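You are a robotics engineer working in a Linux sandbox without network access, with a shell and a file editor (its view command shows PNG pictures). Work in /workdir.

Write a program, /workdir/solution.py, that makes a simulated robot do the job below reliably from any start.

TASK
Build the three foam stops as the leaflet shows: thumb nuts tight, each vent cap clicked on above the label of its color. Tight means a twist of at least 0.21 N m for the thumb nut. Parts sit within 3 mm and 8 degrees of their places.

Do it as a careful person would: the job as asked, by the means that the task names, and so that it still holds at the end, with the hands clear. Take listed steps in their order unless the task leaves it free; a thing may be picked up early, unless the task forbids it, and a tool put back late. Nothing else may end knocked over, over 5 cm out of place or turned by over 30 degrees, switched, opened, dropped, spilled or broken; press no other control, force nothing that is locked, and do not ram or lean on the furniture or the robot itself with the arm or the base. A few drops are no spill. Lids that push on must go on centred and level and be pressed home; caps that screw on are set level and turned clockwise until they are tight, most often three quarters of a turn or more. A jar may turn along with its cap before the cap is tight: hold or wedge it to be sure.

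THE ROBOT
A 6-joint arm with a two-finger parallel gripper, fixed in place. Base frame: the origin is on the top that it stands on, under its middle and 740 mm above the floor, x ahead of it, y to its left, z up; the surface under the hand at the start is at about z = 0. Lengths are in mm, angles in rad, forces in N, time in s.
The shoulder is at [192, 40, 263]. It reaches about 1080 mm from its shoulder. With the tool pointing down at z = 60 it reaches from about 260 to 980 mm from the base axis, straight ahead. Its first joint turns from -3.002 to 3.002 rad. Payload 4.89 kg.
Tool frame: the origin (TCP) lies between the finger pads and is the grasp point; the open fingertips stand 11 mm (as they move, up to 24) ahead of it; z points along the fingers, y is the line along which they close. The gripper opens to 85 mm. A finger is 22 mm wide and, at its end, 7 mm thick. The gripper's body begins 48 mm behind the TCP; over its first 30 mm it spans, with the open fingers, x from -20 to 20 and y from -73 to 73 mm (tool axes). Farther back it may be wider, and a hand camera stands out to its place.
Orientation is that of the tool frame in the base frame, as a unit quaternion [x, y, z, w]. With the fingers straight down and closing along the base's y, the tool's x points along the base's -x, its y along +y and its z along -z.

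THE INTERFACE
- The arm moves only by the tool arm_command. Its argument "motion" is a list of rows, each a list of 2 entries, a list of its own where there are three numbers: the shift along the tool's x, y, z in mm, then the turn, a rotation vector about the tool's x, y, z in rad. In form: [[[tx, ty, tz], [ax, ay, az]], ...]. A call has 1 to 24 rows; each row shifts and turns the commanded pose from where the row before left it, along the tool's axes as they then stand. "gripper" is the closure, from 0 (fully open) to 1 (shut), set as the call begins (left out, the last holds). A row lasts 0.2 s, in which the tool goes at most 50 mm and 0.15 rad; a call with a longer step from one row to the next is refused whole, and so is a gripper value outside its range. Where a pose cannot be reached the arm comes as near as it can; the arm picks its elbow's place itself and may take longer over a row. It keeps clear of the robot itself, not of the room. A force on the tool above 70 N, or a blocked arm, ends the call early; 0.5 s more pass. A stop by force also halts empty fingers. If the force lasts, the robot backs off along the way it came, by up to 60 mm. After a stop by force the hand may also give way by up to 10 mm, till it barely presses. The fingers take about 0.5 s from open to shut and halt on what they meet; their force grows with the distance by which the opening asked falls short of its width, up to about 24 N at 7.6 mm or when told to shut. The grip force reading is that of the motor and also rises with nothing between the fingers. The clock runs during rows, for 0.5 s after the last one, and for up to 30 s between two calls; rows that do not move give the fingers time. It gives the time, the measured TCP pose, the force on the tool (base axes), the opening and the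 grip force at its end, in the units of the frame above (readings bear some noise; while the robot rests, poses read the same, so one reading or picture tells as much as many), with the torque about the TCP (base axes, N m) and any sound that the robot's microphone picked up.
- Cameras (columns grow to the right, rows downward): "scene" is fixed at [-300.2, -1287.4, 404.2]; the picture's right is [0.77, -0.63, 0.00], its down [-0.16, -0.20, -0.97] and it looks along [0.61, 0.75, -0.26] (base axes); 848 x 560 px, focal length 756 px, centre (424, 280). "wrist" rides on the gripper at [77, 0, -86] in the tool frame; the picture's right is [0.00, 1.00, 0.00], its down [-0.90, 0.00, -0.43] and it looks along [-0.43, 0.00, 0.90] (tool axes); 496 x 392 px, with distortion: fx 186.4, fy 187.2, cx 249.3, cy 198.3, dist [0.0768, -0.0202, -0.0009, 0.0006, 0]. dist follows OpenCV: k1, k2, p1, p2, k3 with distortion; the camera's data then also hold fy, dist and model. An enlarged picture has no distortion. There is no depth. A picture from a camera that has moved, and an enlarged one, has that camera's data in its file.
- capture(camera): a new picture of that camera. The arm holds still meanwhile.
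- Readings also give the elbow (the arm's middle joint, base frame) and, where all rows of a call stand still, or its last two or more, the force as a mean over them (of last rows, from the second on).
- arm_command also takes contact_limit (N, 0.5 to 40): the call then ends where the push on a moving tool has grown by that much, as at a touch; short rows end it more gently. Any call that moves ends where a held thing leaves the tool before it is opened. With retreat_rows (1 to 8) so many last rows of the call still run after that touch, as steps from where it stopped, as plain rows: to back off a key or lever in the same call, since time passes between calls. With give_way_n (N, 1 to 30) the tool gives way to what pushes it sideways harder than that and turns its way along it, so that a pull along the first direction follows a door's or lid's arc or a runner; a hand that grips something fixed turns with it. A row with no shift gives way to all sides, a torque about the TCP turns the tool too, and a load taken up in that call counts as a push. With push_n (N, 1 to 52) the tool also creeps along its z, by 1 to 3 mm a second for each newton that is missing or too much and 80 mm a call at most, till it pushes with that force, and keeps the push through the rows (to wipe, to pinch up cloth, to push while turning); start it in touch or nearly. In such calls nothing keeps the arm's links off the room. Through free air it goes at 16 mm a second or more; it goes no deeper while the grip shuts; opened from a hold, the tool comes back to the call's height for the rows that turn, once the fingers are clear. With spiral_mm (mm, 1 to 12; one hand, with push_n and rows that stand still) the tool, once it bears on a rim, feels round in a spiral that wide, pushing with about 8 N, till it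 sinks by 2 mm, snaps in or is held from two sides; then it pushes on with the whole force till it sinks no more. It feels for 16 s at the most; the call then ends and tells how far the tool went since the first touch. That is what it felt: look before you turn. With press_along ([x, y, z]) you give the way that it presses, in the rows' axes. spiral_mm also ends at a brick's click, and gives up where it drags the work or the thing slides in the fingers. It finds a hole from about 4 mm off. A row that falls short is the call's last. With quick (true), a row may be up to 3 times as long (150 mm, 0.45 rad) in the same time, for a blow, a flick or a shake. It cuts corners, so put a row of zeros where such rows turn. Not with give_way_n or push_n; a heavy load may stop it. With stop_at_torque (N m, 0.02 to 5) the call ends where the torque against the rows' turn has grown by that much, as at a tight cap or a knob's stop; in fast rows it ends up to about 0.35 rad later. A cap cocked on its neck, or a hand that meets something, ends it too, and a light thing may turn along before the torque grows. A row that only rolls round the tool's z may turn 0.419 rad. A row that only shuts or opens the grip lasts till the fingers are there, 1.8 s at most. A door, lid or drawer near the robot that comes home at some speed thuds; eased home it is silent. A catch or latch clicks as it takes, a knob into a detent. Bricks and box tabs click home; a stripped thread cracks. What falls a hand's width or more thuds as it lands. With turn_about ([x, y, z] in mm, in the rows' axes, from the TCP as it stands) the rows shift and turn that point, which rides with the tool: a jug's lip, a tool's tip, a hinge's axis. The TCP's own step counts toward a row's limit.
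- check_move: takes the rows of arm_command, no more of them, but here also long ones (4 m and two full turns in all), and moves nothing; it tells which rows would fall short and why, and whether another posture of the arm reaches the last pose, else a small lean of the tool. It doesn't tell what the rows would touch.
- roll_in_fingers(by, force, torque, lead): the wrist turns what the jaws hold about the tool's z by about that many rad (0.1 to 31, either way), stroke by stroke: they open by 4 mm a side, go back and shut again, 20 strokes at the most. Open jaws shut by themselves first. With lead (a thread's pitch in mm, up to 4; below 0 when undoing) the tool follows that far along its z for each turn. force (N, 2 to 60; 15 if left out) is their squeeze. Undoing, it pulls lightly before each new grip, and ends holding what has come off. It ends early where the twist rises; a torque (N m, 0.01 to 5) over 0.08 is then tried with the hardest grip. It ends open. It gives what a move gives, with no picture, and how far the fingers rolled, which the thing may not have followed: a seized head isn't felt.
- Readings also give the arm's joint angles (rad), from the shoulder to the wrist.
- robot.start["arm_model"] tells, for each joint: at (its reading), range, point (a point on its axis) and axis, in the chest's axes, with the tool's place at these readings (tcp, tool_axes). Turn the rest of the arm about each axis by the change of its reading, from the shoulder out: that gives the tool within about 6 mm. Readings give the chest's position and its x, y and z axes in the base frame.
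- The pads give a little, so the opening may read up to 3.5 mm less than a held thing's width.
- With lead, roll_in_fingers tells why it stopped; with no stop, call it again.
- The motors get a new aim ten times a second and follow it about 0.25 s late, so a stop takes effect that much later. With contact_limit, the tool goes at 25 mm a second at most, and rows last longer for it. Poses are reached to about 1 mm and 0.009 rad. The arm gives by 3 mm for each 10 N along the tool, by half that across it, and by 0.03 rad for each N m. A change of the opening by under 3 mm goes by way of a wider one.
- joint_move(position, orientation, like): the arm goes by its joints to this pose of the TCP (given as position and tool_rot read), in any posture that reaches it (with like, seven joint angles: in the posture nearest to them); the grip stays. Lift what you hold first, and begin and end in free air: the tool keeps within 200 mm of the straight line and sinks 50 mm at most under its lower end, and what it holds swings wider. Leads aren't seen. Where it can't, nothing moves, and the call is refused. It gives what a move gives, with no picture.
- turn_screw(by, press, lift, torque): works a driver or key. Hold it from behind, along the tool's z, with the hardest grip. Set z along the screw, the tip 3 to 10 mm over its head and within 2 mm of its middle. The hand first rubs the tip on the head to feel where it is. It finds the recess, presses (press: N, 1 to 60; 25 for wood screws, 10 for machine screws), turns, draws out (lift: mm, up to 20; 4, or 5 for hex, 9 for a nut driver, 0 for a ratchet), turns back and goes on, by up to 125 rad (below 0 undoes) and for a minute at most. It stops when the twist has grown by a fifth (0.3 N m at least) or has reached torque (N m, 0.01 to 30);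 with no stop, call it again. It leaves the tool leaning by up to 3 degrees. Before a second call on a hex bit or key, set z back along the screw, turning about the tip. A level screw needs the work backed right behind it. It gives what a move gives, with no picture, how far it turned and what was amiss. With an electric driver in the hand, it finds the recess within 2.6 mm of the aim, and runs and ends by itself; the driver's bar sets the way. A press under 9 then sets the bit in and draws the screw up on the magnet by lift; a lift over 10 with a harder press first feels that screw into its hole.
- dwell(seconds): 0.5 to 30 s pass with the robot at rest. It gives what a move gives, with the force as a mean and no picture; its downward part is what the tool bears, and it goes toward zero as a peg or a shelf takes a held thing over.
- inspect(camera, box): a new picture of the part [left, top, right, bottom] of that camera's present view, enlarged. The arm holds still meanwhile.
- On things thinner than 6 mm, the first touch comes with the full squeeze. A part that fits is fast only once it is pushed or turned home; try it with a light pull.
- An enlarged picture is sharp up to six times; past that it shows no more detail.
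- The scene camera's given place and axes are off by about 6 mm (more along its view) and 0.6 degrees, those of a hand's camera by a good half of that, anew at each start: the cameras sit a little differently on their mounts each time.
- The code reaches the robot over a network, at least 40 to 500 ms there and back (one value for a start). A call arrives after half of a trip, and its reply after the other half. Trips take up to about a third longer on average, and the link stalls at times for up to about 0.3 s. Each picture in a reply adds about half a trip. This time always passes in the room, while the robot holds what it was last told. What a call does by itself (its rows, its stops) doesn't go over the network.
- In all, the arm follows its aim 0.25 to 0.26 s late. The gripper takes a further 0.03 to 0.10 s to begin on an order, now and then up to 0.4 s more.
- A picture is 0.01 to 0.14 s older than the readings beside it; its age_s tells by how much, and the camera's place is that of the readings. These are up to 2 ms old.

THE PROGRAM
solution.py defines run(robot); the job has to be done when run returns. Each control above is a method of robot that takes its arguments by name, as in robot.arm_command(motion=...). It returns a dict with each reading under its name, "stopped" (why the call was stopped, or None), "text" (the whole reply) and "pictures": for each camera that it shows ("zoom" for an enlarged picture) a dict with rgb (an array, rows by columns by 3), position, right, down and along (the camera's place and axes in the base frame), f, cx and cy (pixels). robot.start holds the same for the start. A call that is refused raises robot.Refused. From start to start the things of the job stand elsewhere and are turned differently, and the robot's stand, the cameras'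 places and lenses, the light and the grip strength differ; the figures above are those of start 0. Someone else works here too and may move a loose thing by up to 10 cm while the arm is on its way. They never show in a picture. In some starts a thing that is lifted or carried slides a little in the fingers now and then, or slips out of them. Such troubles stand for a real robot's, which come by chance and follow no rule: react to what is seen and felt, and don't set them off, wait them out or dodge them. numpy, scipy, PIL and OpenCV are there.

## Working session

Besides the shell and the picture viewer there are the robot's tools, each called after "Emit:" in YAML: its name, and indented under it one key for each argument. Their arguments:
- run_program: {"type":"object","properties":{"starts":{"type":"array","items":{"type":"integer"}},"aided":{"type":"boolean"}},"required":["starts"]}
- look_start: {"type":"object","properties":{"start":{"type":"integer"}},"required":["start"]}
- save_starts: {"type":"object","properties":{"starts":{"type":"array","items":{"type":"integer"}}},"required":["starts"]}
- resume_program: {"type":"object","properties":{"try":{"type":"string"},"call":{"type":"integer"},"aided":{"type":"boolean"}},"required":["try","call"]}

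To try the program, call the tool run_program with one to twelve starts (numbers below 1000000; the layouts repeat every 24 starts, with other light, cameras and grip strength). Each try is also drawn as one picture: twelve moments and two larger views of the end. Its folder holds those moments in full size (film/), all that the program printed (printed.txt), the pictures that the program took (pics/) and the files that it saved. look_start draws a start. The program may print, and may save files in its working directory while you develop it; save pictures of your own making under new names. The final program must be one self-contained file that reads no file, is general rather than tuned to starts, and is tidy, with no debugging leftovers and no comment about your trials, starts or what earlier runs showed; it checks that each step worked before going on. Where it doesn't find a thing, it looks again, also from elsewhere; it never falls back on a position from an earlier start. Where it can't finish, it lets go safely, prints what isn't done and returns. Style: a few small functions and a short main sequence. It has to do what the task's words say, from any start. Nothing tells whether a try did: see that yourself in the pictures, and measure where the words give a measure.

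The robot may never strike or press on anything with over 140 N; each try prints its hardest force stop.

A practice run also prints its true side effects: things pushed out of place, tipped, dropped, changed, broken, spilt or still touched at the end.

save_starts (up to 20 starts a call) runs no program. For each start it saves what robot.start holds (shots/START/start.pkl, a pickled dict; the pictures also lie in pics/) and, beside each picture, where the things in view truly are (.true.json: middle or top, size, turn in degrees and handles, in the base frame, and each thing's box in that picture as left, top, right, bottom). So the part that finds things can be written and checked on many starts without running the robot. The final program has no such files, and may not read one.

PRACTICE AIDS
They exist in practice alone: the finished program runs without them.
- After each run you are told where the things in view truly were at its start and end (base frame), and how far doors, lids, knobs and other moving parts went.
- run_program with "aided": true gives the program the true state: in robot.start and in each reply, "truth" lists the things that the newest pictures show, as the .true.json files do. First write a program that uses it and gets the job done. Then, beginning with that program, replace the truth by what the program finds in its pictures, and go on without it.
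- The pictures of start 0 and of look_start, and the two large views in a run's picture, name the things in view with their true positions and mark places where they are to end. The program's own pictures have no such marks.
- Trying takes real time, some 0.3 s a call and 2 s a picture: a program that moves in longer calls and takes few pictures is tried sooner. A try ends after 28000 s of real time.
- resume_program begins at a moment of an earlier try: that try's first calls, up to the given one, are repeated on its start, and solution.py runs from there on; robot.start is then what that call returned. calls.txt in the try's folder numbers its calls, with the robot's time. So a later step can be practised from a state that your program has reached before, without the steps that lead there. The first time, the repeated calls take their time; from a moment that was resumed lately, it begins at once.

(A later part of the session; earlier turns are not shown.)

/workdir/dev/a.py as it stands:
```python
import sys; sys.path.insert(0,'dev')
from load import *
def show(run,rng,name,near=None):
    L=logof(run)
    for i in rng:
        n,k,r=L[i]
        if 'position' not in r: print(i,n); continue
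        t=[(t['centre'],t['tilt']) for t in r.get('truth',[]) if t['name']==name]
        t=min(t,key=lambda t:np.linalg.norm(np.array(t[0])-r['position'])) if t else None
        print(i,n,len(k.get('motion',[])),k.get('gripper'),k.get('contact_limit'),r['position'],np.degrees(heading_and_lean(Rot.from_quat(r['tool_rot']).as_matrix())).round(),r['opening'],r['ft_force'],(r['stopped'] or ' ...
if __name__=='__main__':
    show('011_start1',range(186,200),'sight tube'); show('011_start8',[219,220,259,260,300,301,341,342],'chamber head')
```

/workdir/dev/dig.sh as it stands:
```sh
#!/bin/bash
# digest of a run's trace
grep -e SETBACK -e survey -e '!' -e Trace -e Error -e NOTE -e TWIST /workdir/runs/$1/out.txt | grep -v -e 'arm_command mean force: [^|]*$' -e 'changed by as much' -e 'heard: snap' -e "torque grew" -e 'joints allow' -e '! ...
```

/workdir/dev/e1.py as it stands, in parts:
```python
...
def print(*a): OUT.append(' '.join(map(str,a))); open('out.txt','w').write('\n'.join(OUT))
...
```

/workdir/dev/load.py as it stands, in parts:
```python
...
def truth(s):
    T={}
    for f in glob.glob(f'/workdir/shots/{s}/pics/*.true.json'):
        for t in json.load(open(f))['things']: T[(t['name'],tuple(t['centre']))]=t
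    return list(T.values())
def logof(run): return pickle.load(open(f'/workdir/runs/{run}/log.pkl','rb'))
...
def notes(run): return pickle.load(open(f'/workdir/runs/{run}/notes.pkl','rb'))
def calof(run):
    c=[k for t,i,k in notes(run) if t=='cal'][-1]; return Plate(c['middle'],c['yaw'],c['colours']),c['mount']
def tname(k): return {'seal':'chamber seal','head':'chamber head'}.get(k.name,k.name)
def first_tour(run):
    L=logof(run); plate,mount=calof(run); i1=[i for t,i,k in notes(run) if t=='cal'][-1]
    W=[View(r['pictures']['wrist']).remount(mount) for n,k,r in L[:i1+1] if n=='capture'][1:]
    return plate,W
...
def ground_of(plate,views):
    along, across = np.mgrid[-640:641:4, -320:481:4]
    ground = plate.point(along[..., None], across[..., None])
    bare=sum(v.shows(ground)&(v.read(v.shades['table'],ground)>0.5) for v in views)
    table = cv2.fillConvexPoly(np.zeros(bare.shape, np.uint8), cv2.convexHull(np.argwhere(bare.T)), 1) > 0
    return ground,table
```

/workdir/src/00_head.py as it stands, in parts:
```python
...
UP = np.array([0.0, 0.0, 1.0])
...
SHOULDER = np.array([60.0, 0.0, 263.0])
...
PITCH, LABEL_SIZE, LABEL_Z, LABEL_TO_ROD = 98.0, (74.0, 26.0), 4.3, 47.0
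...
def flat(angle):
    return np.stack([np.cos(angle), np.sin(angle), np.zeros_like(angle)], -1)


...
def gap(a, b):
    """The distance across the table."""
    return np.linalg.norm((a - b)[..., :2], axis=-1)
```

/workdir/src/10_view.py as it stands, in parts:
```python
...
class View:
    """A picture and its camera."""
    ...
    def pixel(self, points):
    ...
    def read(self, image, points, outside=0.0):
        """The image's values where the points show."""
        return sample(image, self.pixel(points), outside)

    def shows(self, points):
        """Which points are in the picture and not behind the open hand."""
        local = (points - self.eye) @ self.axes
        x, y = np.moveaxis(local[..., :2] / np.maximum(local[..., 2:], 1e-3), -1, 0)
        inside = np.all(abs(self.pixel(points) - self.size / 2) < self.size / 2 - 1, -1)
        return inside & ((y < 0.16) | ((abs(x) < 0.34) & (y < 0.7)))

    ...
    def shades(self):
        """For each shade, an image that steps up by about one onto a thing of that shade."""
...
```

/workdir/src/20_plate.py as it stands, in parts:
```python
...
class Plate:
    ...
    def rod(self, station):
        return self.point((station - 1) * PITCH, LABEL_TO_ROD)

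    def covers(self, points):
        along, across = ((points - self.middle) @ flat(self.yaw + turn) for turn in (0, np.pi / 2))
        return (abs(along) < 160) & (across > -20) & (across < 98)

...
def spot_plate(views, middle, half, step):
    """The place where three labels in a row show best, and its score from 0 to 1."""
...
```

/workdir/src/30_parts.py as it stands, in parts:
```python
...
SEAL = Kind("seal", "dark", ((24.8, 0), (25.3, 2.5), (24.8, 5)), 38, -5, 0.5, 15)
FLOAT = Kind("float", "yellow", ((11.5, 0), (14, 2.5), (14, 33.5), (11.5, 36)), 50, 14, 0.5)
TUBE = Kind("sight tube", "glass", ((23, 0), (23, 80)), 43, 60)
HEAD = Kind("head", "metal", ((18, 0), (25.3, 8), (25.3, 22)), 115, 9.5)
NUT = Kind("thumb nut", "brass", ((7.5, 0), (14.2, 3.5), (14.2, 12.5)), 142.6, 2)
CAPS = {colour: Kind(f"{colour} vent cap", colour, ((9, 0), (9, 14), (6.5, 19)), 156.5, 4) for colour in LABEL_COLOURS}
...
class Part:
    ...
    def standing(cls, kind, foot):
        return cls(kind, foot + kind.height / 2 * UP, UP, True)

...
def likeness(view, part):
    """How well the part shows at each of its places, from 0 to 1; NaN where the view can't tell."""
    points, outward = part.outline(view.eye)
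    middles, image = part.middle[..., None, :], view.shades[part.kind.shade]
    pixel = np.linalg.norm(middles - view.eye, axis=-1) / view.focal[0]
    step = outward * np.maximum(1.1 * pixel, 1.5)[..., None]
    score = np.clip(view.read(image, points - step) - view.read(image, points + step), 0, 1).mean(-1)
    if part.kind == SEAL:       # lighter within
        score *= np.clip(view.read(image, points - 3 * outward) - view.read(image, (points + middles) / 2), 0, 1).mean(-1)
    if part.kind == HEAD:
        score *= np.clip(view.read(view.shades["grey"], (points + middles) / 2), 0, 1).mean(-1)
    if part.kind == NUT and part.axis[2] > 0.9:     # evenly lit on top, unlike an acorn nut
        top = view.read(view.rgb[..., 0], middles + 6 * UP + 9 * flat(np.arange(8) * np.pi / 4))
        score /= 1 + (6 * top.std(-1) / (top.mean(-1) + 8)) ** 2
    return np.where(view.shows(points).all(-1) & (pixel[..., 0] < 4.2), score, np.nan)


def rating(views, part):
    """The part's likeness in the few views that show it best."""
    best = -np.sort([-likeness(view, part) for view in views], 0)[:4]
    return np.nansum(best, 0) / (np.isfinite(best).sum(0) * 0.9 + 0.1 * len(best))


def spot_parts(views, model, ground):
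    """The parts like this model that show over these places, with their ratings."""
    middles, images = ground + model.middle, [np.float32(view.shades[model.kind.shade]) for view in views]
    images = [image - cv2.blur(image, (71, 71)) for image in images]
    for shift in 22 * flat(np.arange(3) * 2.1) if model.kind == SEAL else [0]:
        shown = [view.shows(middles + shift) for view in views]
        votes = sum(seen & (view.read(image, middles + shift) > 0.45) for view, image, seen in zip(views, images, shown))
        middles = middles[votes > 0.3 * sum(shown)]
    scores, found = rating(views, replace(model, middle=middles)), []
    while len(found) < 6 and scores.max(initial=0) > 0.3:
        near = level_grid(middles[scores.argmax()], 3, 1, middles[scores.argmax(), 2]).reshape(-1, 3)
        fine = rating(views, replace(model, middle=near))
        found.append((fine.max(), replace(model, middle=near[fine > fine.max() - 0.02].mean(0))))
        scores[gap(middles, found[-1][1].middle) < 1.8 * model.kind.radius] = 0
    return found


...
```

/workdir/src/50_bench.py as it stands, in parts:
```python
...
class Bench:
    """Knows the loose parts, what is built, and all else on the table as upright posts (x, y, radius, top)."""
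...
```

Emit:
run_program:
  starts: [0,2,6,7,9,11]
  aided: true

```text
start 0: the program ran to its end; ended at 994 s after 641 calls; force stops 0; side effects: none; picture: runs/016_start0/film.png
truly, at the start (base frame, mm): chamber seal middle [321.0, -804.0, 18.0], turned -92.0 degrees; float middle [352.0, -558.0, 18.0], turned -156.0 degrees; sight tube middle [71.0, -526.0, 40.0], turned 137.0 degrees; chamber head middle [37.0, -684.0, 11.0], turned -155.0 degrees; chamber seal middle [319.0, -874.0, 18.0], turned -92.0 degrees; float middle [340.0, -421.0, 18.0], turned -112.0 degrees; sight tube middle [152.0, -265.0, 40.0], turned -145.0 degrees; chamber head middle [181.0, -818.0, 11.0], turned 111.0 degrees; chamber seal middle [317.0, -944.0, 18.0], turned -92.0 degrees; float middle [253.0, -91.0, 18.0], turned 5.0 degrees; sight tube middle [458.0, -177.0, 40.0], turned -85.0 degrees; chamber head middle [276.0, -694.0, 11.0], turned -177.0 degrees; thumb nut middle [351.0, -713.0, 7.0], turned -94.0 degrees; orange vent cap middle [230.0, -293.0, 10.0], turned 151.0 degrees; thumb nut middle [125.0, -611.0, 7.0], turned -95.0 degrees; green vent cap middle [437.0, -476.0, 10.0], turned 66.0 degrees
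truly, at the end (base frame, mm): chamber seal middle [205.0, -402.0, 40.0], turned -158.0 degrees; float middle [205.0, -599.0, 68.0], turned -92.0 degrees; sight tube middle [205.0, -402.0, 83.0], turned 152.0 degrees; chamber head middle [205.0, -598.0, 126.0], turned -140.0 degrees; chamber seal middle [205.0, -501.0, 40.0], turned -157.0 degrees; float middle [206.0, -402.0, 68.0], turned -74.0 degrees; sight tube middle [205.0, -598.0, 83.0], turned -138.0 degrees; chamber head middle [206.0, -500.0, 126.0], turned 110.0 degrees; chamber seal middle [206.0, -598.0, 40.0], turned 43.0 degrees; float middle [206.0, -500.0, 68.0], turned 54.0 degrees; sight tube middle [205.0, -500.0, 83.0], turned -130.0 degrees; chamber head middle [206.0, -402.0, 126.0], turned 175.0 degrees; thumb nut middle [205.0, -402.0, 143.0], turned -136.0 degrees; orange vent cap middle [205.0, -402.0, 166.0], turned 144.0 degrees; thumb nut middle [205.0, -598.0, 143.0], turned -34.0 degrees; green vent cap middle [205.0, -500.0, 166.0], turned -24.0 degrees
float, foam stop 1: the fingers missed it
The three foam stops are built.

start 2: the program ran to its end; ended at 449 s after 198 calls; force stops 0; side effects: fs tube1 is still touched; picture: runs/016_start2/film.png
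truly, at the start (base frame, mm): chamber seal middle [857.0, -205.0, 18.0], turned -46.0 degrees; float middle [389.0, 184.0, 18.0], turned -179.0 degrees; sight tube middle [702.0, -105.0, 40.0], turned 39.0 degrees; chamber head middle [718.0, -200.0, 11.0], turned 79.0 degrees; chamber seal middle [906.0, -255.0, 18.0], turned -46.0 degrees; float middle [339.0, -259.0, 18.0], turned -34.0 degrees; sight tube middle [433.0, 123.0, 40.0], turned -41.0 degrees; chamber head middle [831.0, -503.0, 11.0], turned 2.0 degrees; chamber seal middle [954.0, -306.0, 18.0], turned -46.0 degrees; float middle [390.0, -18.0, 18.0], turned -111.0 degrees; sight tube middle [277.0, -218.0, 40.0], turned 44.0 degrees; chamber head middle [777.0, -332.0, 11.0], turned 78.0 degrees; thumb nut middle [572.0, -428.0, 7.0], turned 63.0 degrees; orange vent cap middle [442.0, -309.0, 10.0], turned -140.0 degrees; thumb nut middle [1035.0, -339.0, 7.0], turned 143.0 degrees; green vent cap middle [633.0, -69.0, 10.0], turned 150.0 degrees
truly, at the end (base frame, mm): chamber seal middle [500.0, -139.0, 41.0], turned 59.0 degrees; float middle [638.0, -278.0, 68.0], turned 84.0 degrees; sight tube middle [500.0, -138.0, 83.0], turned 24.0 degrees; chamber head middle [718.0, -200.0, 11.0], turned 79.0 degrees; chamber seal middle [569.0, -209.0, 41.0], turned -121.0 degrees; float middle [570.0, -209.0, 68.0], turned 49.0 degrees; sight tube middle [566.0, -207.0, 84.0], turned -67.0 degrees; chamber head middle [831.0, -503.0, 11.0], turned 2.0 degrees; chamber seal middle [638.0, -278.0, 41.0], turned 172.0 degrees; float middle [501.0, -139.0, 68.0], turned -57.0 degrees; sight tube middle [277.0, -218.0, 40.0], turned 44.0 degrees; chamber head middle [777.0, -332.0, 11.0], turned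 78.0 degrees; thumb nut middle [572.0, -428.0, 7.0], turned 63.0 degrees; orange vent cap middle [442.0, -309.0, 10.0], turned -140.0 degrees; thumb nut middle [1035.0, -339.0, 7.0], turned 143.0 degrees; green vent cap middle [633.0, -69.0, 10.0], turned 150.0 degrees
sight tube, foam stop 2: the fingers missed it
sight tube, foam stop 2: it did not go on
CRASH

start 6: the program ran to its end; ended at 889 s after 517 calls; force stops 0; side effects: none; picture: runs/016_start6/film.png
truly, at the start (base frame, mm): chamber seal middle [645.0, -16.0, 18.0], turned -51.0 degrees; float middle [438.0, -229.0, 18.0], turned -154.0 degrees; sight tube middle [484.0, 70.0, 40.0], turned -144.0 degrees; chamber head middle [675.0, -272.0, 11.0], turned -12.0 degrees; chamber seal middle [689.0, -71.0, 18.0], turned -51.0 degrees; float middle [393.0, 200.0, 18.0], turned -53.0 degrees; sight tube middle [182.0, 123.0, 40.0], turned 56.0 degrees; chamber head middle [819.0, -320.0, 11.0], turned -31.0 degrees; chamber seal middle [733.0, -125.0, 18.0], turned -51.0 degrees; float middle [252.0, 82.0, 18.0], turned -95.0 degrees; sight tube middle [391.0, 308.0, 40.0], turned -1.0 degrees; chamber head middle [934.0, -145.0, 11.0], turned 134.0 degrees; thumb nut middle [606.0, -127.0, 7.0], turned 105.0 degrees; orange vent cap middle [493.0, 144.0, 10.0], turned 5.0 degrees; thumb nut middle [534.0, -3.0, 7.0], turned 127.0 degrees; green vent cap middle [359.0, 386.0, 10.0], turned 136.0 degrees
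truly, at the end (base frame, mm): chamber seal middle [497.0, -137.0, 40.0], turned -28.0 degrees; float middle [427.0, -67.0, 68.0], turned -82.0 degrees; sight tube middle [358.0, 2.0, 83.0], turned -166.0 degrees; chamber head middle [358.0, 2.0, 126.0], turned -5.0 degrees; chamber seal middle [428.0, -67.0, 40.0], turned 10.0 degrees; float middle [358.0, 2.0, 68.0], turned -39.0 degrees; sight tube middle [497.0, -137.0, 83.0], turned 11.0 degrees; chamber head middle [428.0, -67.0, 126.0], turned -32.0 degrees; chamber seal middle [358.0, 2.0, 40.0], turned -7.0 degrees; float middle [497.0, -137.0, 68.0], turned -132.0 degrees; sight tube middle [428.0, -68.0, 83.0], turned -54.0 degrees; chamber head middle [498.0, -137.0, 126.0], turned 112.0 degrees; thumb nut middle [497.0, -136.0, 143.0], turned -4.0 degrees; orange vent cap middle [359.0, 2.0, 166.0], turned -23.0 degrees; thumb nut middle [428.0, -67.0, 143.0], turned 86.0 degrees; green vent cap middle [428.0, -67.0, 166.0], turned 71.0 degrees
The three foam stops are built.

start 7: the program ran to its end; ended at 954 s after 609 calls; force stops 0; side effects: none; picture: runs/016_start7/film.png
truly, at the start (base frame, mm): chamber seal middle [788.0, 454.0, 18.0], turned -13.0 degrees; float middle [592.0, 83.0, 18.0], turned 96.0 degrees; sight tube middle [364.0, 215.0, 40.0], turned -43.0 degrees; chamber head middle [876.0, 55.0, 11.0], turned -113.0 degrees; chamber seal middle [856.0, 438.0, 18.0], turned -13.0 degrees; float middle [382.0, 396.0, 18.0], turned -56.0 degrees; sight tube middle [577.0, 371.0, 40.0], turned 156.0 degrees; chamber head middle [879.0, 158.0, 11.0], turned 164.0 degrees; chamber seal middle [924.0, 422.0, 18.0], turned -13.0 degrees; float middle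 [696.0, 432.0, 18.0], turned 90.0 degrees; sight tube middle [320.0, 479.0, 40.0], turned -21.0 degrees; chamber head middle [978.0, 256.0, 11.0], turned -152.0 degrees; thumb nut middle [870.0, 262.0, 7.0], turned -105.0 degrees; orange vent cap middle [751.0, 345.0, 10.0], turned -69.0 degrees; thumb nut middle [1079.0, 266.0, 7.0], turned 7.0 degrees; green vent cap middle [620.0, 457.0, 10.0], turned -12.0 degrees
truly, at the end (base frame, mm): chamber seal middle [552.0, 255.0, 40.0], turned 106.0 degrees; float middle [649.0, 256.0, 68.0], turned 172.0 degrees; sight tube middle [552.0, 256.0, 83.0], turned -43.0 degrees; chamber head middle [651.0, 255.0, 126.0], turned -90.0 degrees; chamber seal middle [650.0, 255.0, 40.0], turned -79.0 degrees; float middle [552.0, 256.0, 68.0], turned -27.0 degrees; sight tube middle [651.0, 255.0, 83.0], turned 149.0 degrees; chamber head middle [552.0, 255.0, 126.0], turned -180.0 degrees; chamber seal middle [748.0, 255.0, 40.0], turned -156.0 degrees; float middle [749.0, 254.0, 68.0], turned 98.0 degrees; sight tube middle [748.0, 255.0, 83.0], turned -58.0 degrees; chamber head middle [748.0, 255.0, 126.0], turned -3.0 degrees; thumb nut middle [650.0, 255.0, 143.0], turned -149.0 degrees; orange vent cap middle [552.0, 255.0, 166.0], turned -85.0 degrees; thumb nut middle [748.0, 255.0, 143.0], turned 96.0 degrees; green vent cap middle [650.0, 255.0, 166.0], turned -34.0 degrees
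The three foam stops are built.

start 9: the program ran to its end; ended at 860 s after 509 calls; force stops 0; side effects: none; picture: runs/016_start9/film.png
truly, at the start (base frame, mm): chamber seal middle [403.0, -603.0, 18.0], turned -68.0 degrees; float middle [112.0, -287.0, 18.0], turned -118.0 degrees; sight tube middle [51.0, -310.0, 40.0], turned 11.0 degrees; chamber head middle [451.0, -370.0, 11.0], turned -27.0 degrees; chamber seal middle [429.0, -668.0, 18.0], turned -68.0 degrees; float middle [255.0, -155.0, 18.0], turned 110.0 degrees; sight tube middle [367.0, -343.0, 40.0], turned 7.0 degrees; chamber head middle [319.0, -555.0, 11.0], turned -170.0 degrees; chamber seal middle [456.0, -733.0, 18.0], turned -68.0 degrees; float middle [426.0, -20.0, 18.0], turned 116.0 degrees; sight tube middle [419.0, -137.0, 40.0], turned 134.0 degrees; chamber head middle [572.0, -722.0, 11.0], turned -177.0 degrees; thumb nut middle [368.0, -417.0, 7.0], turned -133.0 degrees; orange vent cap middle [442.0, 28.0, 10.0], turned -15.0 degrees; thumb nut middle [91.0, -591.0, 7.0], turned -144.0 degrees; green vent cap middle [247.0, -38.0, 10.0], turned -42.0 degrees
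truly, at the end (base frame, mm): chamber seal middle [255.0, -252.0, 40.0], turned -15.0 degrees; float middle [256.0, -449.0, 68.0], turned -163.0 degrees; sight tube middle [256.0, -448.0, 83.0], turned -27.0 degrees; chamber head middle [255.0, -448.0, 126.0], turned -72.0 degrees; chamber seal middle [255.0, -350.0, 40.0], turned -8.0 degrees; float middle [256.0, -350.0, 68.0], turned 102.0 degrees; sight tube middle [256.0, -251.0, 83.0], turned 1.0 degrees; chamber head middle [255.0, -350.0, 126.0], turned -170.0 degrees; chamber seal middle [256.0, -448.0, 40.0], turned 51.0 degrees; float middle [254.0, -252.0, 68.0], turned 117.0 degrees; sight tube middle [255.0, -350.0, 83.0], turned 96.0 degrees; chamber head middle [255.0, -252.0, 126.0], turned 168.0 degrees; thumb nut middle [255.0, -350.0, 143.0], turned -180.0 degrees; orange vent cap middle [255.0, -252.0, 166.0], turned -75.0 degrees; thumb nut middle [255.0, -448.0, 143.0], turned -159.0 degrees; green vent cap middle [255.0, -350.0, 166.0], turned -72.0 degrees
The three foam stops are built.

start 11: the program ran to its end; ended at 1021 s after 585 calls; force stops 0; side effects: none; picture: runs/016_start11/film.png
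truly, at the start (base frame, mm): chamber seal middle [791.0, 356.0, 18.0], turned 5.0 degrees; float middle [613.0, 23.0, 18.0], turned -124.0 degrees; sight tube middle [489.0, 116.0, 40.0], turned -99.0 degrees; chamber head middle [649.0, 340.0, 11.0], turned -92.0 degrees; chamber seal middle [861.0, 362.0, 18.0], turned 5.0 degrees; float middle [716.0, 363.0, 18.0], turned 143.0 degrees; sight tube middle [236.0, 160.0, 40.0], turned -43.0 degrees; chamber head middle [797.0, 43.0, 11.0], turned -82.0 degrees; chamber seal middle [931.0, 368.0, 18.0], turned 5.0 degrees; float middle [494.0, 269.0, 18.0], turned -6.0 degrees; sight tube middle [280.0, 430.0, 40.0], turned -53.0 degrees; chamber head middle [864.0, 242.0, 11.0], turned -38.0 degrees; thumb nut middle [639.0, 78.0, 7.0], turned 144.0 degrees; orange vent cap middle [384.0, 395.0, 10.0], turned -144.0 degrees; thumb nut middle [954.0, 455.0, 7.0], turned -1.0 degrees; green vent cap middle [483.0, 3.0, 10.0], turned 51.0 degrees
truly, at the end (base frame, mm): chamber seal middle [502.0, 205.0, 40.0], turned 110.0 degrees; float middle [503.0, 204.0, 68.0], turned -41.0 degrees; sight tube middle [601.0, 205.0, 83.0], turned -114.0 degrees; chamber head middle [698.0, 205.0, 126.0], turned -98.0 degrees; chamber seal middle [698.0, 205.0, 40.0], turned -130.0 degrees; float middle [601.0, 205.0, 68.0], turned -164.0 degrees; sight tube middle [697.0, 205.0, 83.0], turned -43.0 degrees; chamber head middle [600.0, 205.0, 126.0], turned -67.0 degrees; chamber seal middle [600.0, 205.0, 40.0], turned -79.0 degrees; float middle [698.0, 204.0, 68.0], turned -126.0 degrees; sight tube middle [502.0, 205.0, 83.0], turned -91.0 degrees; chamber head middle [503.0, 205.0, 126.0], turned -38.0 degrees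; thumb nut middle [502.0, 205.0, 143.0], turned 128.0 degrees; orange vent cap middle [502.0, 205.0, 166.0], turned -174.0 degrees; thumb nut middle [698.0, 205.0, 143.0], turned 98.0 degrees; green vent cap middle [600.0, 205.0, 166.0], turned 74.0 degrees
The three foam stops are built.
```

```bash
cd /workdir; for s in 0 2 6 7 9 11; do echo "-- $s"; dev/dig.sh 016_start$s; done
```

```text
-- 0
[36 62s] survey 11 views 18 of 18 []
[98 183s] SETBACK pick the fingers missed it
[98 183s] NOTE letting go -
[124 236s] survey 11 views 15 of 15 [('float', [405.0, -487.0, 19.0], [0.0, 0.0, 1.0])]
[131 262s] NOTE posture float 3 [ 405.2 -487.1 18. ] [ 0. 0. 10.] 0.82 true-est [-0.2 0.1 0. ] tilt 0
[371 616s] TWIST 0.30 past 27.00 gf 22.90
[386 631s] TWIST 0.32 past 29.00 gf 23.80
[473 764s] TWIST 0.22 past nan gf 24.10
[491 782s] TWIST 0.26 past nan gf 23.20
[575 911s] TWIST 0.26 past 27.00 gf 23.10
[592 928s] TWIST 0.35 past 29.00 gf 23.60
-- 2
[38 64s] survey 12 views 17 of 18 []
[139 270s] SETBACK pick the fingers missed it
[139 270s] NOTE letting go -
[168 330s] survey 12 views 10 of 11 [('sight tube', [344.0, 128.0, 40.0], [0.0, 0.0, 1.0])]
[176 379s] NOTE posture sight tube 3 [342.8 128.5 40. ] [ 0. -0. 10.] 0.91 true-est [0.2 0.5 0. ] tilt 0
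[193 428s] ! the tool went since the first touch: [-0.8, 3.4, 0.2] [-5.4 -7.2 6.9]
[196 447s] ! the tool went since the first touch: [-5.1, 0.4, -0.2] [ 5.8 -1.3 8.2]
[198 449s] SETBACK sink it did not go on
[198 449s] Traceback (most recent call last):
Traceback (most recent call last):
ValueError: zero-size array to reduction operation minimum which has no identity
-- 6
[41 76s] survey 12 views 18 of 18 []
[312 557s] TWIST 0.47 past nan gf 43.10
[389 684s] TWIST 0.44 past 26.00 gf 42.50
[472 819s] TWIST 0.46 past 36.00 gf 43.00
-- 7
[75 132s] survey 24 views 18 of 18 []
[364 606s] TWIST 0.25 past nan gf 23.10
[380 622s] TWIST 0.29 past nan gf 22.70
[461 744s] TWIST 0.36 past 29.00 gf 22.60
[541 872s] TWIST 0.32 past nan gf 22.90
[557 888s] TWIST 0.31 past nan gf 22.50
-- 9
[40 84s] survey 12 views 18 of 18 []
[312 551s] TWIST 0.46 past nan gf 39.80
[382 667s] TWIST 0.36 past 31.00 gf 39.20
[462 792s] TWIST 0.38 past 30.00 gf 39.60
-- 11
[38 72s] survey 12 views 18 of 18 []
[304 574s] TWIST 0.22 past 26.00 gf 21.10
[319 592s] TWIST 0.21 past 28.00 gf 21.00
[337 613s] TWIST 0.26 past 31.00 gf 20.80
[418 757s] TWIST 0.23 past nan gf 21.00
[433 776s] TWIST 0.28 past nan gf 20.80
[505 909s] TWIST 0.20 past nan gf 21.00
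[521 929s] TWIST 0.28 past nan gf 21.40
[536 948s] TWIST 0.22 past nan gf 21.20
```

```bash
cd /workdir; sed -n '/^\[176 /,$p' runs/016_start2/out.txt | cut -c1-170 | grep -v '^    ' ; python - <<'E'
import sys; sys.path.insert(0,'dev')
from a import *
show('016_start2',range(177,199),'sight tube')
print(calof('016_start2')[0].rod(1))
E
```

```text
[176 379s]    NOTE posture sight tube 3 [342.8 128.5  40. ] [ 0. -0. 10.] 0.91 true-est [0.2 0.5 0. ] tilt 0
[176 379s] == sight tube 1 [342.8 128.5  40. ] [165.   0.] [142.   0.] short 0.00
[179 389s]    fit [ 0.  -0.1  0. ] 0.99 true-est [0.2 0.6 0. ] tilt 0
[184 395s]    held [-0.2 -0.   0.4] opening 45.80
[186 400s]    in hand true-est [ 0.1 -0.5 -6.2] tilt 0
[187 405s]    sink over -0.71 [-1.4 -0.2  0.3]
[191 409s]    ! arm_command stopped in row 1: the force on the tool changed by as much as was asked; the commanded pose now lies on the row's line, as far along as the to
[192 410s]    ! arm_command stopped in row 1: the force on the tool changed by as much as was asked; the commanded pose now lies on the row's line, as far along as the to
[193 428s]    ! arm_command the tool went since the first touch: [-0.8, 3.4, 0.2] [-5.4 -7.2  6.9]
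[193 428s]    push (10,) {'spiral_mm': 4} [ 568.7 -204.7  131.5]
[194 429s]    ! arm_command stopped in row 1: the force on the tool changed by as much as was asked; the commanded pose now lies on the row's line, as far along as the to
[195 430s]    ! arm_command stopped in row 1: the force on the tool changed by as much as was asked; the commanded pose now lies on the row's line, as far along as the to
[196 447s]    ! arm_command the tool went since the first touch: [-5.1, 0.4, -0.2] [ 5.8 -1.3  8.2]
[196 447s]    push (10,) {'spiral_mm': 7} [ 564.8 -205.5  129.7]
[197 448s]    ! arm_command stopped in row 1: the force on the tool changed by as much as was asked; the commanded pose now lies on the row's line, as far along as the to
[198 449s]    ! arm_command stopped in row 1: the force on the tool changed by as much as was asked; the commanded pose now lies on the row's line, as far along as the to
[198 449s]    SETBACK sink it did not go on
[198 449s] Traceback (most recent call last):
  File "solution.py", line 1102, in do_step
  File "solution.py", line 1164, in new
  File "solution.py", line 1062, in fit
  File "solution.py", line 1241, in put_on
  File "solution.py", line 1164, in new
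  File "solution.py", line 958, in put_on
  File "solution.py", line 1164, in new
  File "solution.py", line 944, in sink
<run_path>.Setback: it did not go on

During handling of the above exception, another exception occurred:

Traceback (most recent call last):
  File "solution.py", line 1156, in run
  File "solution.py", line 1124, in run
  File "solution.py", line 1113, in do_step
  File "solution.py", line 1164, in new
  File "solution.py", line 1090, in recover
  File "solution.py", line 1164, in new
  File "solution.py", line 923, in set_down
  File "solution.py", line 842, in plan_resting
  File "solution.py", line 813, in best_axes
  File "solution.py", line 132, in clearance
ValueError: zero-size array to reduction operation minimum which has no identity

177 arm_command 24 0.2705882352941177 None [332.5, 110.7, 225.1] [-153.    5.] 62.5 [-0.8, -0.6, -0.6]  ([343.0, 129.0, 40.0], 0)
178 arm_command 11 0.2705882352941177 None [342.9, 128.2, 141.6] [165.   0.] 62.5 [0.3, -0.3, 0.3]  ([343.0, 129.0, 40.0], 0)
179 inspect
180 arm_command 1 None None [342.7, 127.6, 116.3] [165.   0.] 62.5 [0.2, -0.7, -0.7]  ([343.0, 129.0, 40.0], 0)
181 arm_command 1 None 6 [342.3, 128.0, 80.6] [165.  -0.] 62.5 [0.5, 0.2, 0.6]  ([343.0, 129.0, 40.0], 0)
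182 arm_command 1 None 8 [342.4, 128.0, 80.7] [165.  -0.] 62.5 [0.2, 0.4, 0.2]  ([343.0, 129.0, 40.0], 0)
183 arm_command 1 None 8 [342.7, 128.9, 81.6] [165.  -0.] 62.5 [0.3, 0.3, -0.5]  ([343.0, 129.0, 40.0], 0)
184 arm_command 1 1.0 None [342.7, 128.9, 81.6] [165.  -0.] 45.8 [-0.6, 0.5, 0.4]  ([343.0, 129.0, 40.0], 0)
185 arm_command 20 None None [569.5, -208.5, 253.8] [143.  -0.] 45.8 [0.0, 0.1, 0.7]  ([570.0, -209.0, 206.0], 0)
186 inspect
187 arm_command 3 None 12 [569.5, -208.9, 135.9] [143.   0.] 45.8 [-1.4, -0.2, 0.3]  ([570.0, -209.0, 88.0], 0)
188 arm_command 1 None 8 [569.6, -207.9, 136.2] [142.  -0.] 45.8 [-0.2, 0.4, -0.2]  ([570.0, -208.0, 88.0], 0)
189 arm_command 1 None 8 [568.4, -207.8, 136.8] [142.  -0.] 45.8 [0.6, -0.1, -0.4]  ([569.0, -208.0, 88.0], 0)
190 arm_command 1 None 8 [569.5, -208.0, 136.5] [142.  -0.] 45.8 [-0.4, 0.8, -0.4]  ([570.0, -208.0, 88.0], 0)
191 arm_command 1 None 12 [569.5, -208.2, 131.5] [142.   0.] 45.8 [-0.3, 0.5, 1.1] stopped in row 1: th ([570.0, -208.0, 83.0], 0)
192 arm_command 1 None 12 [569.5, -208.2, 131.5] [142.  -0.] 45.8 [1.1, 0.6, 0.1] stopped in row 1: th ([570.0, -208.0, 83.0], 0)
193 arm_command 4 None None [568.7, -204.7, 131.5] [144.   0.] 45.8 [-5.4, -7.2, 6.9]  ([569.0, -206.0, 84.0], 2)
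194 arm_command 1 None 12 [569.7, -205.6, 130.2] [144.  -0.] 45.8 [0.8, 0.5, -0.5] stopped in row 1: th ([570.0, -207.0, 84.0], 2)
195 arm_command 1 None 12 [569.7, -206.0, 129.9] [144.  -0.] 45.8 [-0.1, 0.3, 0.1] stopped in row 1: th ([570.0, -207.0, 84.0], 2)
196 arm_command 4 None None [564.8, -205.5, 129.7] [146.  -1.] 45.8 [5.8, -1.3, 8.2]  ([567.0, -207.0, 84.0], 4)
197 arm_command 1 None 12 [564.7, -204.3, 129.1] [146.  -1.] 45.8 [1.2, -0.8, 0.6] stopped in row 1: th ([566.0, -206.0, 84.0], 4)
198 arm_command 1 None 12 [564.2, -205.4, 129.1] [146.  -0.] 45.8 [3.2, -0.8, -0.2] stopped in row 1: th ([566.0, -207.0, 84.0], 4)
[ 569.4 -208.4    0. ]
```

```bash
cd /workdir
cat > dev/b.py <<'E'
import sys; sys.path.insert(0,'dev')
from load import *
for run,c in (('016_start2',[1035,-339,0]),('010_start2',[1035,-339,0]),('016_start7',[1079,266,0])):
    plate,W=first_tour(run); c=np.array(c,float)
    print(run,[(c-plate.middle)@flat(plate.yaw+t) for t in (0,np.pi/2)])
    p=Part.standing(NUT,c); print(np.array([likeness(v,p) for v in W])*100, rating(W,p)); print(np.array([np.linalg.norm(v.eye-c)/v.focal[0] for v in W]))
    g,t=ground_of(plate,W); print([(round(s,2),p.middle.round()) for s,p in spot_parts(W,Part.standing(NUT,0*UP),g[t])], t[gap(g,c)<4])
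E
python dev/b.py; sed -n 1,3p runs/016_start7/out.txt | cut -c1-150; grep -c 'spiral' runs/01[16]*/out.txt | grep -v ':0'
```

```text
016_start2 [np.float64(421.53208517365033), np.float64(284.022134694399)]
[ nan 97.5  nan  nan 93.4  nan  nan  nan  nan  nan  nan  nan] 0.867900631644509
[3.8 3.4 3.2 2.6 2.7 2.9 3.1 4.2 4.7 5.  4.5 4.6]
[(np.float64(0.98), array([ 798., -428.,    6.])), (np.float64(0.96), array([ 572., -427.,    6.])), (np.float64(0.87), array([1035., -339.,    6.])), (np.float64(0.63), array([390., -22.,   6.])), (np.float64(0.58), array([ 339., -261.,    6.])), (np.float64(0.48), array([387., 190.,   6.]))] [ True  True]
010_start2 [np.float64(421.64158905783717), np.float64(283.70382961700864)]
[ nan 97.1  nan  nan  nan  nan  nan  nan] 0.7467070909646841
[3.8 3.4 2.6 2.9 3.1 4.2 4.5 4.6]
[(np.float64(0.97), array([ 797., -428.,    7.])), (np.float64(0.96), array([ 572., -427.,    7.])), (np.float64(0.75), array([1035., -339.,    7.])), (np.float64(0.63), array([390., -20.,   7.])), (np.float64(0.49), array([ 341., -260.,    7.])), (np.float64(0.43), array([626., 127.,   7.]))] [ True  True]
016_start7 [np.float64(429.24183926251357), np.float64(57.78482590239927)]
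[ nan 71.7 57.  94.2 88.3 88.4  nan  nan  nan  nan  nan  nan  nan 82.2 75.6 94.3 74.7 86.5  nan  nan  nan  nan  nan  nan] 0.9131643176078796
[3.2 2.8 2.7 2.6 2.5 3.2 3.1 4.4 4.7 5.1 4.4 4.4 3.1 2.8 2.6 2.6 2.4 3.1 3.2 4.7 5.1 5.7 4.9 4.5]
[(np.float64(0.96), array([740.,  98.,   6.])), (np.float64(0.93), array([869., 262.,   6.])), (np.float64(0.92), array([1079.,  266.,    6.])), (np.float64(0.81), array([695., 433.,   6.])), (np.float64(0.73), array([384., 398.,   6.])), (np.float64(0.66), array([577.,  83.,   6.]))] [ True  True  True  True]
[39 70s] plate [650.1 217.3   5.2] 0.06 [ 1.5 -4.1  4.2 -3.   2.3 -3.4 -0.2  0.6  0.3] 0.34
[75 132s] plate [649.8 208.3   4. ] -0.01 [ 2.3  1.6 11.2 -7.   0.7 -2.9 -0.2  0.6  0.4] 0.85
[75 132s] survey 24 views 18 of 18 []
runs/011_start4/out.txt:1
runs/016_start2/out.txt:2
```

```bash
cd /workdir; cat > dev/b.py <<'E'
import sys; sys.path.insert(0,'dev')
from load import *
class A: pass
def bench_of(run):
    plate,W=first_tour(run); e=A(); e.arm=A(); return Bench(e,plate,W),W
if __name__=='__main__':
    b,W=bench_of('016_start2'); print([(p.kind.name,p.middle.round().tolist()) for p in b.loose if p.kind not in (FLOAT,SEAL,NUT)])
    g,t=ground_of(b.plate,W)
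    for k in (HEAD,TUBE,*CAPS.values()): print(k.name,[(round(float(s),2),p.middle.round().tolist()) for s,p in spot_parts(W,Part.standing(k,0*UP),g[t])])
    L=logof('016_start7'); i1=[i for t,i,k in notes('016_start7') if t=='cal'][0]
    sp=[r for n,k,r in L[:i1] if n=='capture'][0]; v=View(sp['pictures']['wrist'])
    s,p=spot_plate([View(x) for x in L[0][2]['pictures'].values()],SHOULDER,1000,7); print(s,p)
    print(spot_plate([v],p.middle,260,2), calof('016_start7')[0]); cv2.imwrite('dev/m1.png',cv2.resize(v.rgb[...,::-1],None,fx=1.6,fy=1.6))
E
python dev/b.py
```

```text
[('sight tube', [433.0, 122.0, 40.0]), ('sight tube', [701.0, -105.0, 40.0]), ('head', [778.0, -332.0, 11.0]), ('head', [832.0, -503.0, 11.0]), ('head', [718.0, -199.0, 11.0]), ('red vent cap', [387.0, -269.0, 10.0]), ('green vent cap', [633.0, -69.0, 10.0]), ('orange vent cap', [441.0, -309.0, 10.0])]
head [(1.0, [832.0, -503.0, 11.0]), (1.0, [778.0, -332.0, 11.0]), (0.99, [718.0, -199.0, 11.0]), (0.37, [318.0, 226.0, 11.0]), (0.32, [492.0, -84.0, 11.0])]
sight tube [(1.0, [433.0, 122.0, 40.0]), (1.0, [701.0, -105.0, 40.0]), (0.53, [633.0, 126.0, 40.0]), (0.47, [699.0, 59.0, 40.0]), (0.46, [558.0, -212.0, 40.0]), (0.44, [546.0, -140.0, 40.0])]
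red vent cap [(1.0, [387.0, -269.0, 10.0]), (0.58, [629.0, -329.0, 10.0]), (0.62, [587.0, -290.0, 10.0]), (0.45, [308.0, 349.0, 10.0]), (0.39, [613.0, -312.0, 10.0]), (0.34, [270.0, 371.0, 10.0])]
green vent cap [(1.0, [633.0, -69.0, 10.0]), (0.59, [558.0, -260.0, 10.0]), (0.51, [517.0, -221.0, 10.0]), (0.48, [253.0, 286.0, 10.0]), (0.32, [206.0, 309.0, 10.0])]
orange vent cap [(0.97, [441.0, -309.0, 10.0]), (0.72, [959.0, -308.0, 10.0]), (0.74, [883.0, -227.0, 10.0]), (0.73, [931.0, -279.0, 10.0]), (0.67, [911.0, -256.0, 10.0]), (0.63, [862.0, -204.0, 10.0])]
0.9555051 Plate(middle=array([649. , 211. ,   4.3]), yaw=np.float64(0.0), colours=('orange', 'green', 'red'))
(np.float32(0.93396235), Plate(middle=array([649. , 215. ,   4.3]), yaw=np.float64(0.0), colours=('orange', 'green', 'red'))) Plate(middle=array([649.8, 208.3,   4. ]), yaw=np.float64(-0.0001264371222810413), colours=('orange', 'green', 'red'))
```

```bash
cd /workdir; cat > dev/c.py <<'E'
import sys; sys.path.insert(0,'dev')
from load import *
for run in ('016_start2','010_start2'):
    plate,W=first_tour(run); c=np.array([277,-218,0.])
    print(run,[(c-plate.middle)@flat(plate.yaw+t) for t in (0,np.pi/2)])
    p=Part.standing(TUBE,c); print(np.array([likeness(v,p) for v in W])*100, rating(W,p))
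    print([ (int(v.shows(p.middle)), round(float(v.read(v.shades['glass']-cv2.blur(np.float32(v.shades['glass']),(71,71)),p.middle[None])[0]),2)) for v in W])
    if run[1:3]=='16':
        ims=[]
        for v in W:
            if v.shows(p.middle):
                x,y=v.pixel(p.middle).astype(int); im=cv2.copyMakeBorder(v.rgb,50,50,50,50,0)[y:y+100,x:x+100]; g=cv2.copyMakeBorder(np.uint8(np.clip(v.shades['glass']*100+50,0,255)),50,50,50,50,0)[y:y+100,x:x+100]
                ims.append(cv2.resize(np.vstack([im,np.dstack([g]*3)]),None,fx=1.5,fy=1.5))
        cv2.imwrite('dev/m1.png',np.hstack(ims)[...,::-1])
E
python dev/c.py
```

```text
016_start2 [np.float64(-199.88422599158346), np.float64(-166.58497601047375)]
[  nan   nan   nan   nan   nan   nan   nan   nan   nan   7.5  26.3 100. ] 0.4317253635775658
[(1, 3.01), (1, 2.58), (0, 0.0), (0, 2.23), (0, 0.0), (0, 0.0), (0, 0.0), (0, 0.0), (1, -0.43), (1, -0.84), (1, -0.23), (1, -0.85)]
010_start2 [np.float64(-199.86252078612142), np.float64(-166.78217621121772)]
[ nan  nan  nan  nan  nan  nan 23.2 99.6] 0.5580976876345547
[(1, 3.06), (1, 2.81), (0, 2.38), (0, 0.0), (0, 0.0), (0, 0.0), (1, -0.2), (1, -0.8)]
```

View /workdir/dev/m1.png

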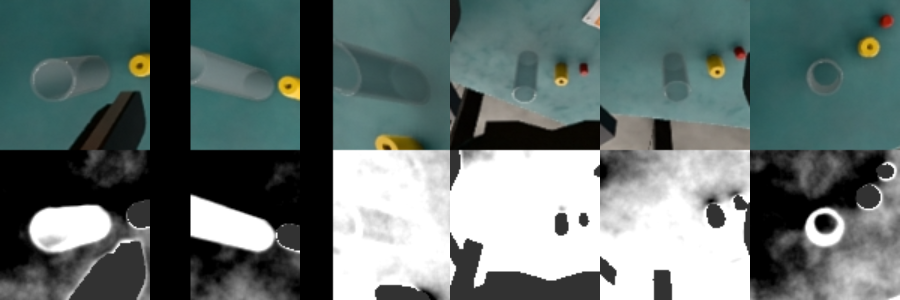

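```bash
cd /workdir; python - <<'E'
def sub(p,a,b,n=1):
    s=open(p).read(); assert a in s,(p,a); open(p,'w').write(s.replace(a,b) if n==0 else s.replace(a,b,n))
P='src/30_parts.py'
sub(P,'''    score = np.clip(view.read(image, points - step) - view.read(image, points + step), 0, 1).mean(-1)
''','''    shown = view.shows(points + step)
    steps = np.clip(view.read(image, points - step) - view.read(image, points + step), 0, 1)
    score = (steps * shown).sum(-1) / np.maximum(shown.sum(-1), 0.85 * shown.shape[-1])
''')
sub(P,'''np.where(view.shows(points).all(-1) & (pixel''','''np.where((shown.mean(-1) > 0.7) & (pixel''')
sub(P,'votes > 0.3 * sum(shown)','votes > 0.22 * sum(shown)')
E
cat > dev/t_first.py <<'E'
import sys; sys.path.insert(0,'dev')
from load import *
for run in sys.argv[1:]:
    L=logof(run); T=L[0][2].get('truth') or truth(int(run.split('start')[1])%24); del L
    plate,W=first_tour(run); g,t=ground_of(plate,W); out=[]; t0=time.process_time()
    g=g[t]; g=g+LABEL_Z*plate.covers(g)[:,None]*UP
    loose=[]
    for k in (TUBE, FLOAT, HEAD, SEAL, *CAPS.values(), NUT):
        f=sorted(spot_parts(W,Part.standing(k,k.rest*UP),g),key=lambda x:-x[0]); n=1 if 'cap' in k.name else 3
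        f=[(s,p) for s,p in f if not any(gap(p.middle,o.middle)<0.7*(k.radius+o.kind.radius) for o in loose)]; loose+=[p for s,p in f[:n]]
        tr=[np.array(x['centre']) for x in T if x['name']==tname(k)]
        miss=sum(all(gap(c,p.middle)>6 for s,p in f[:n]) for c in tr)
        out.append(f"{k.name[:4]} {f[n-1][0]*100 if len(f)>=n else 0:.0f}/{f[n][0]*100 if len(f)>n else 0:.0f}"+('!'*miss))
    print(run,len(W),*out,f'{time.process_time()-t0:.0f}s',flush=True)
E
(python dev/t_first.py 016_start{0,2,6,7,9,11} > /tmp/o1 &  python dev/t_first.py 011_start{1,3,4,5,8,10} > /tmp/o2; wait; cat /tmp/o1 /tmp/o2)
```

```text
016_start0 11 sigh 82/55 floa 93/54 head 99/33 seal 90/0 red  100/54 gree 100/50 oran 100/71 thum 61/0 16s
016_start2 12 sigh 63/53 floa 99/57 head 99/37 seal 99/0 red  100/60 gree 100/57 oran 97/74 thum 84/0 17s
016_start6 12 sigh 87/55 floa 98/59 head 91/43 seal 95/0 red  98/60 gree 100/62 oran 100/66 thum 92/51 22s
016_start7 24 sigh 100/58 floa 100/51 head 99/42 seal 100/0 red  100/72 gree 100/58 oran 100/76 thum 92/0 43s
016_start9 12 sigh 71/59 floa 86/61 head 86/32 seal 90/0 red  99/62 gree 99/64 oran 98/66 thum 91/48 24s
016_start11 12 sigh 95/46 floa 89/46 head 99/42 seal 99/0 red  100/64 gree 99/63 oran 100/58 thum 67/38 16s
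011_start1 11 sigh 88/49 floa 100/61 head 99/32 seal 98/0 red  100/55 gree 99/52 oran 100/69 thum 92/0 19s
011_start3 12 sigh 70/58 floa 97/64 head 98/39 seal 97/0 red  99/60 gree 95/66 oran 100/75 thum 93/41 21s
011_start4 12 sigh 96/48 floa 100/53 head 97/41 seal 96/0 red  99/61 gree 100/55 oran 91/68 thum 90/0 21s
011_start5 12 sigh 92/46 floa 97/46 head 97/35 seal 96/0 red  99/53 gree 81/48 oran 100/68 thum 84/0 19s
011_start8 12 sigh 74/39 floa 99/67 head 72/37 seal 99/0 red  100/69 gree 97/55 oran 98/66 thum 98/0 17s
011_start10 12 sigh 96/53 floa 100/58 head 97/35 seal 100/0 red  99/60 gree 100/50 oran 100/66 thum 97/0 22s
```

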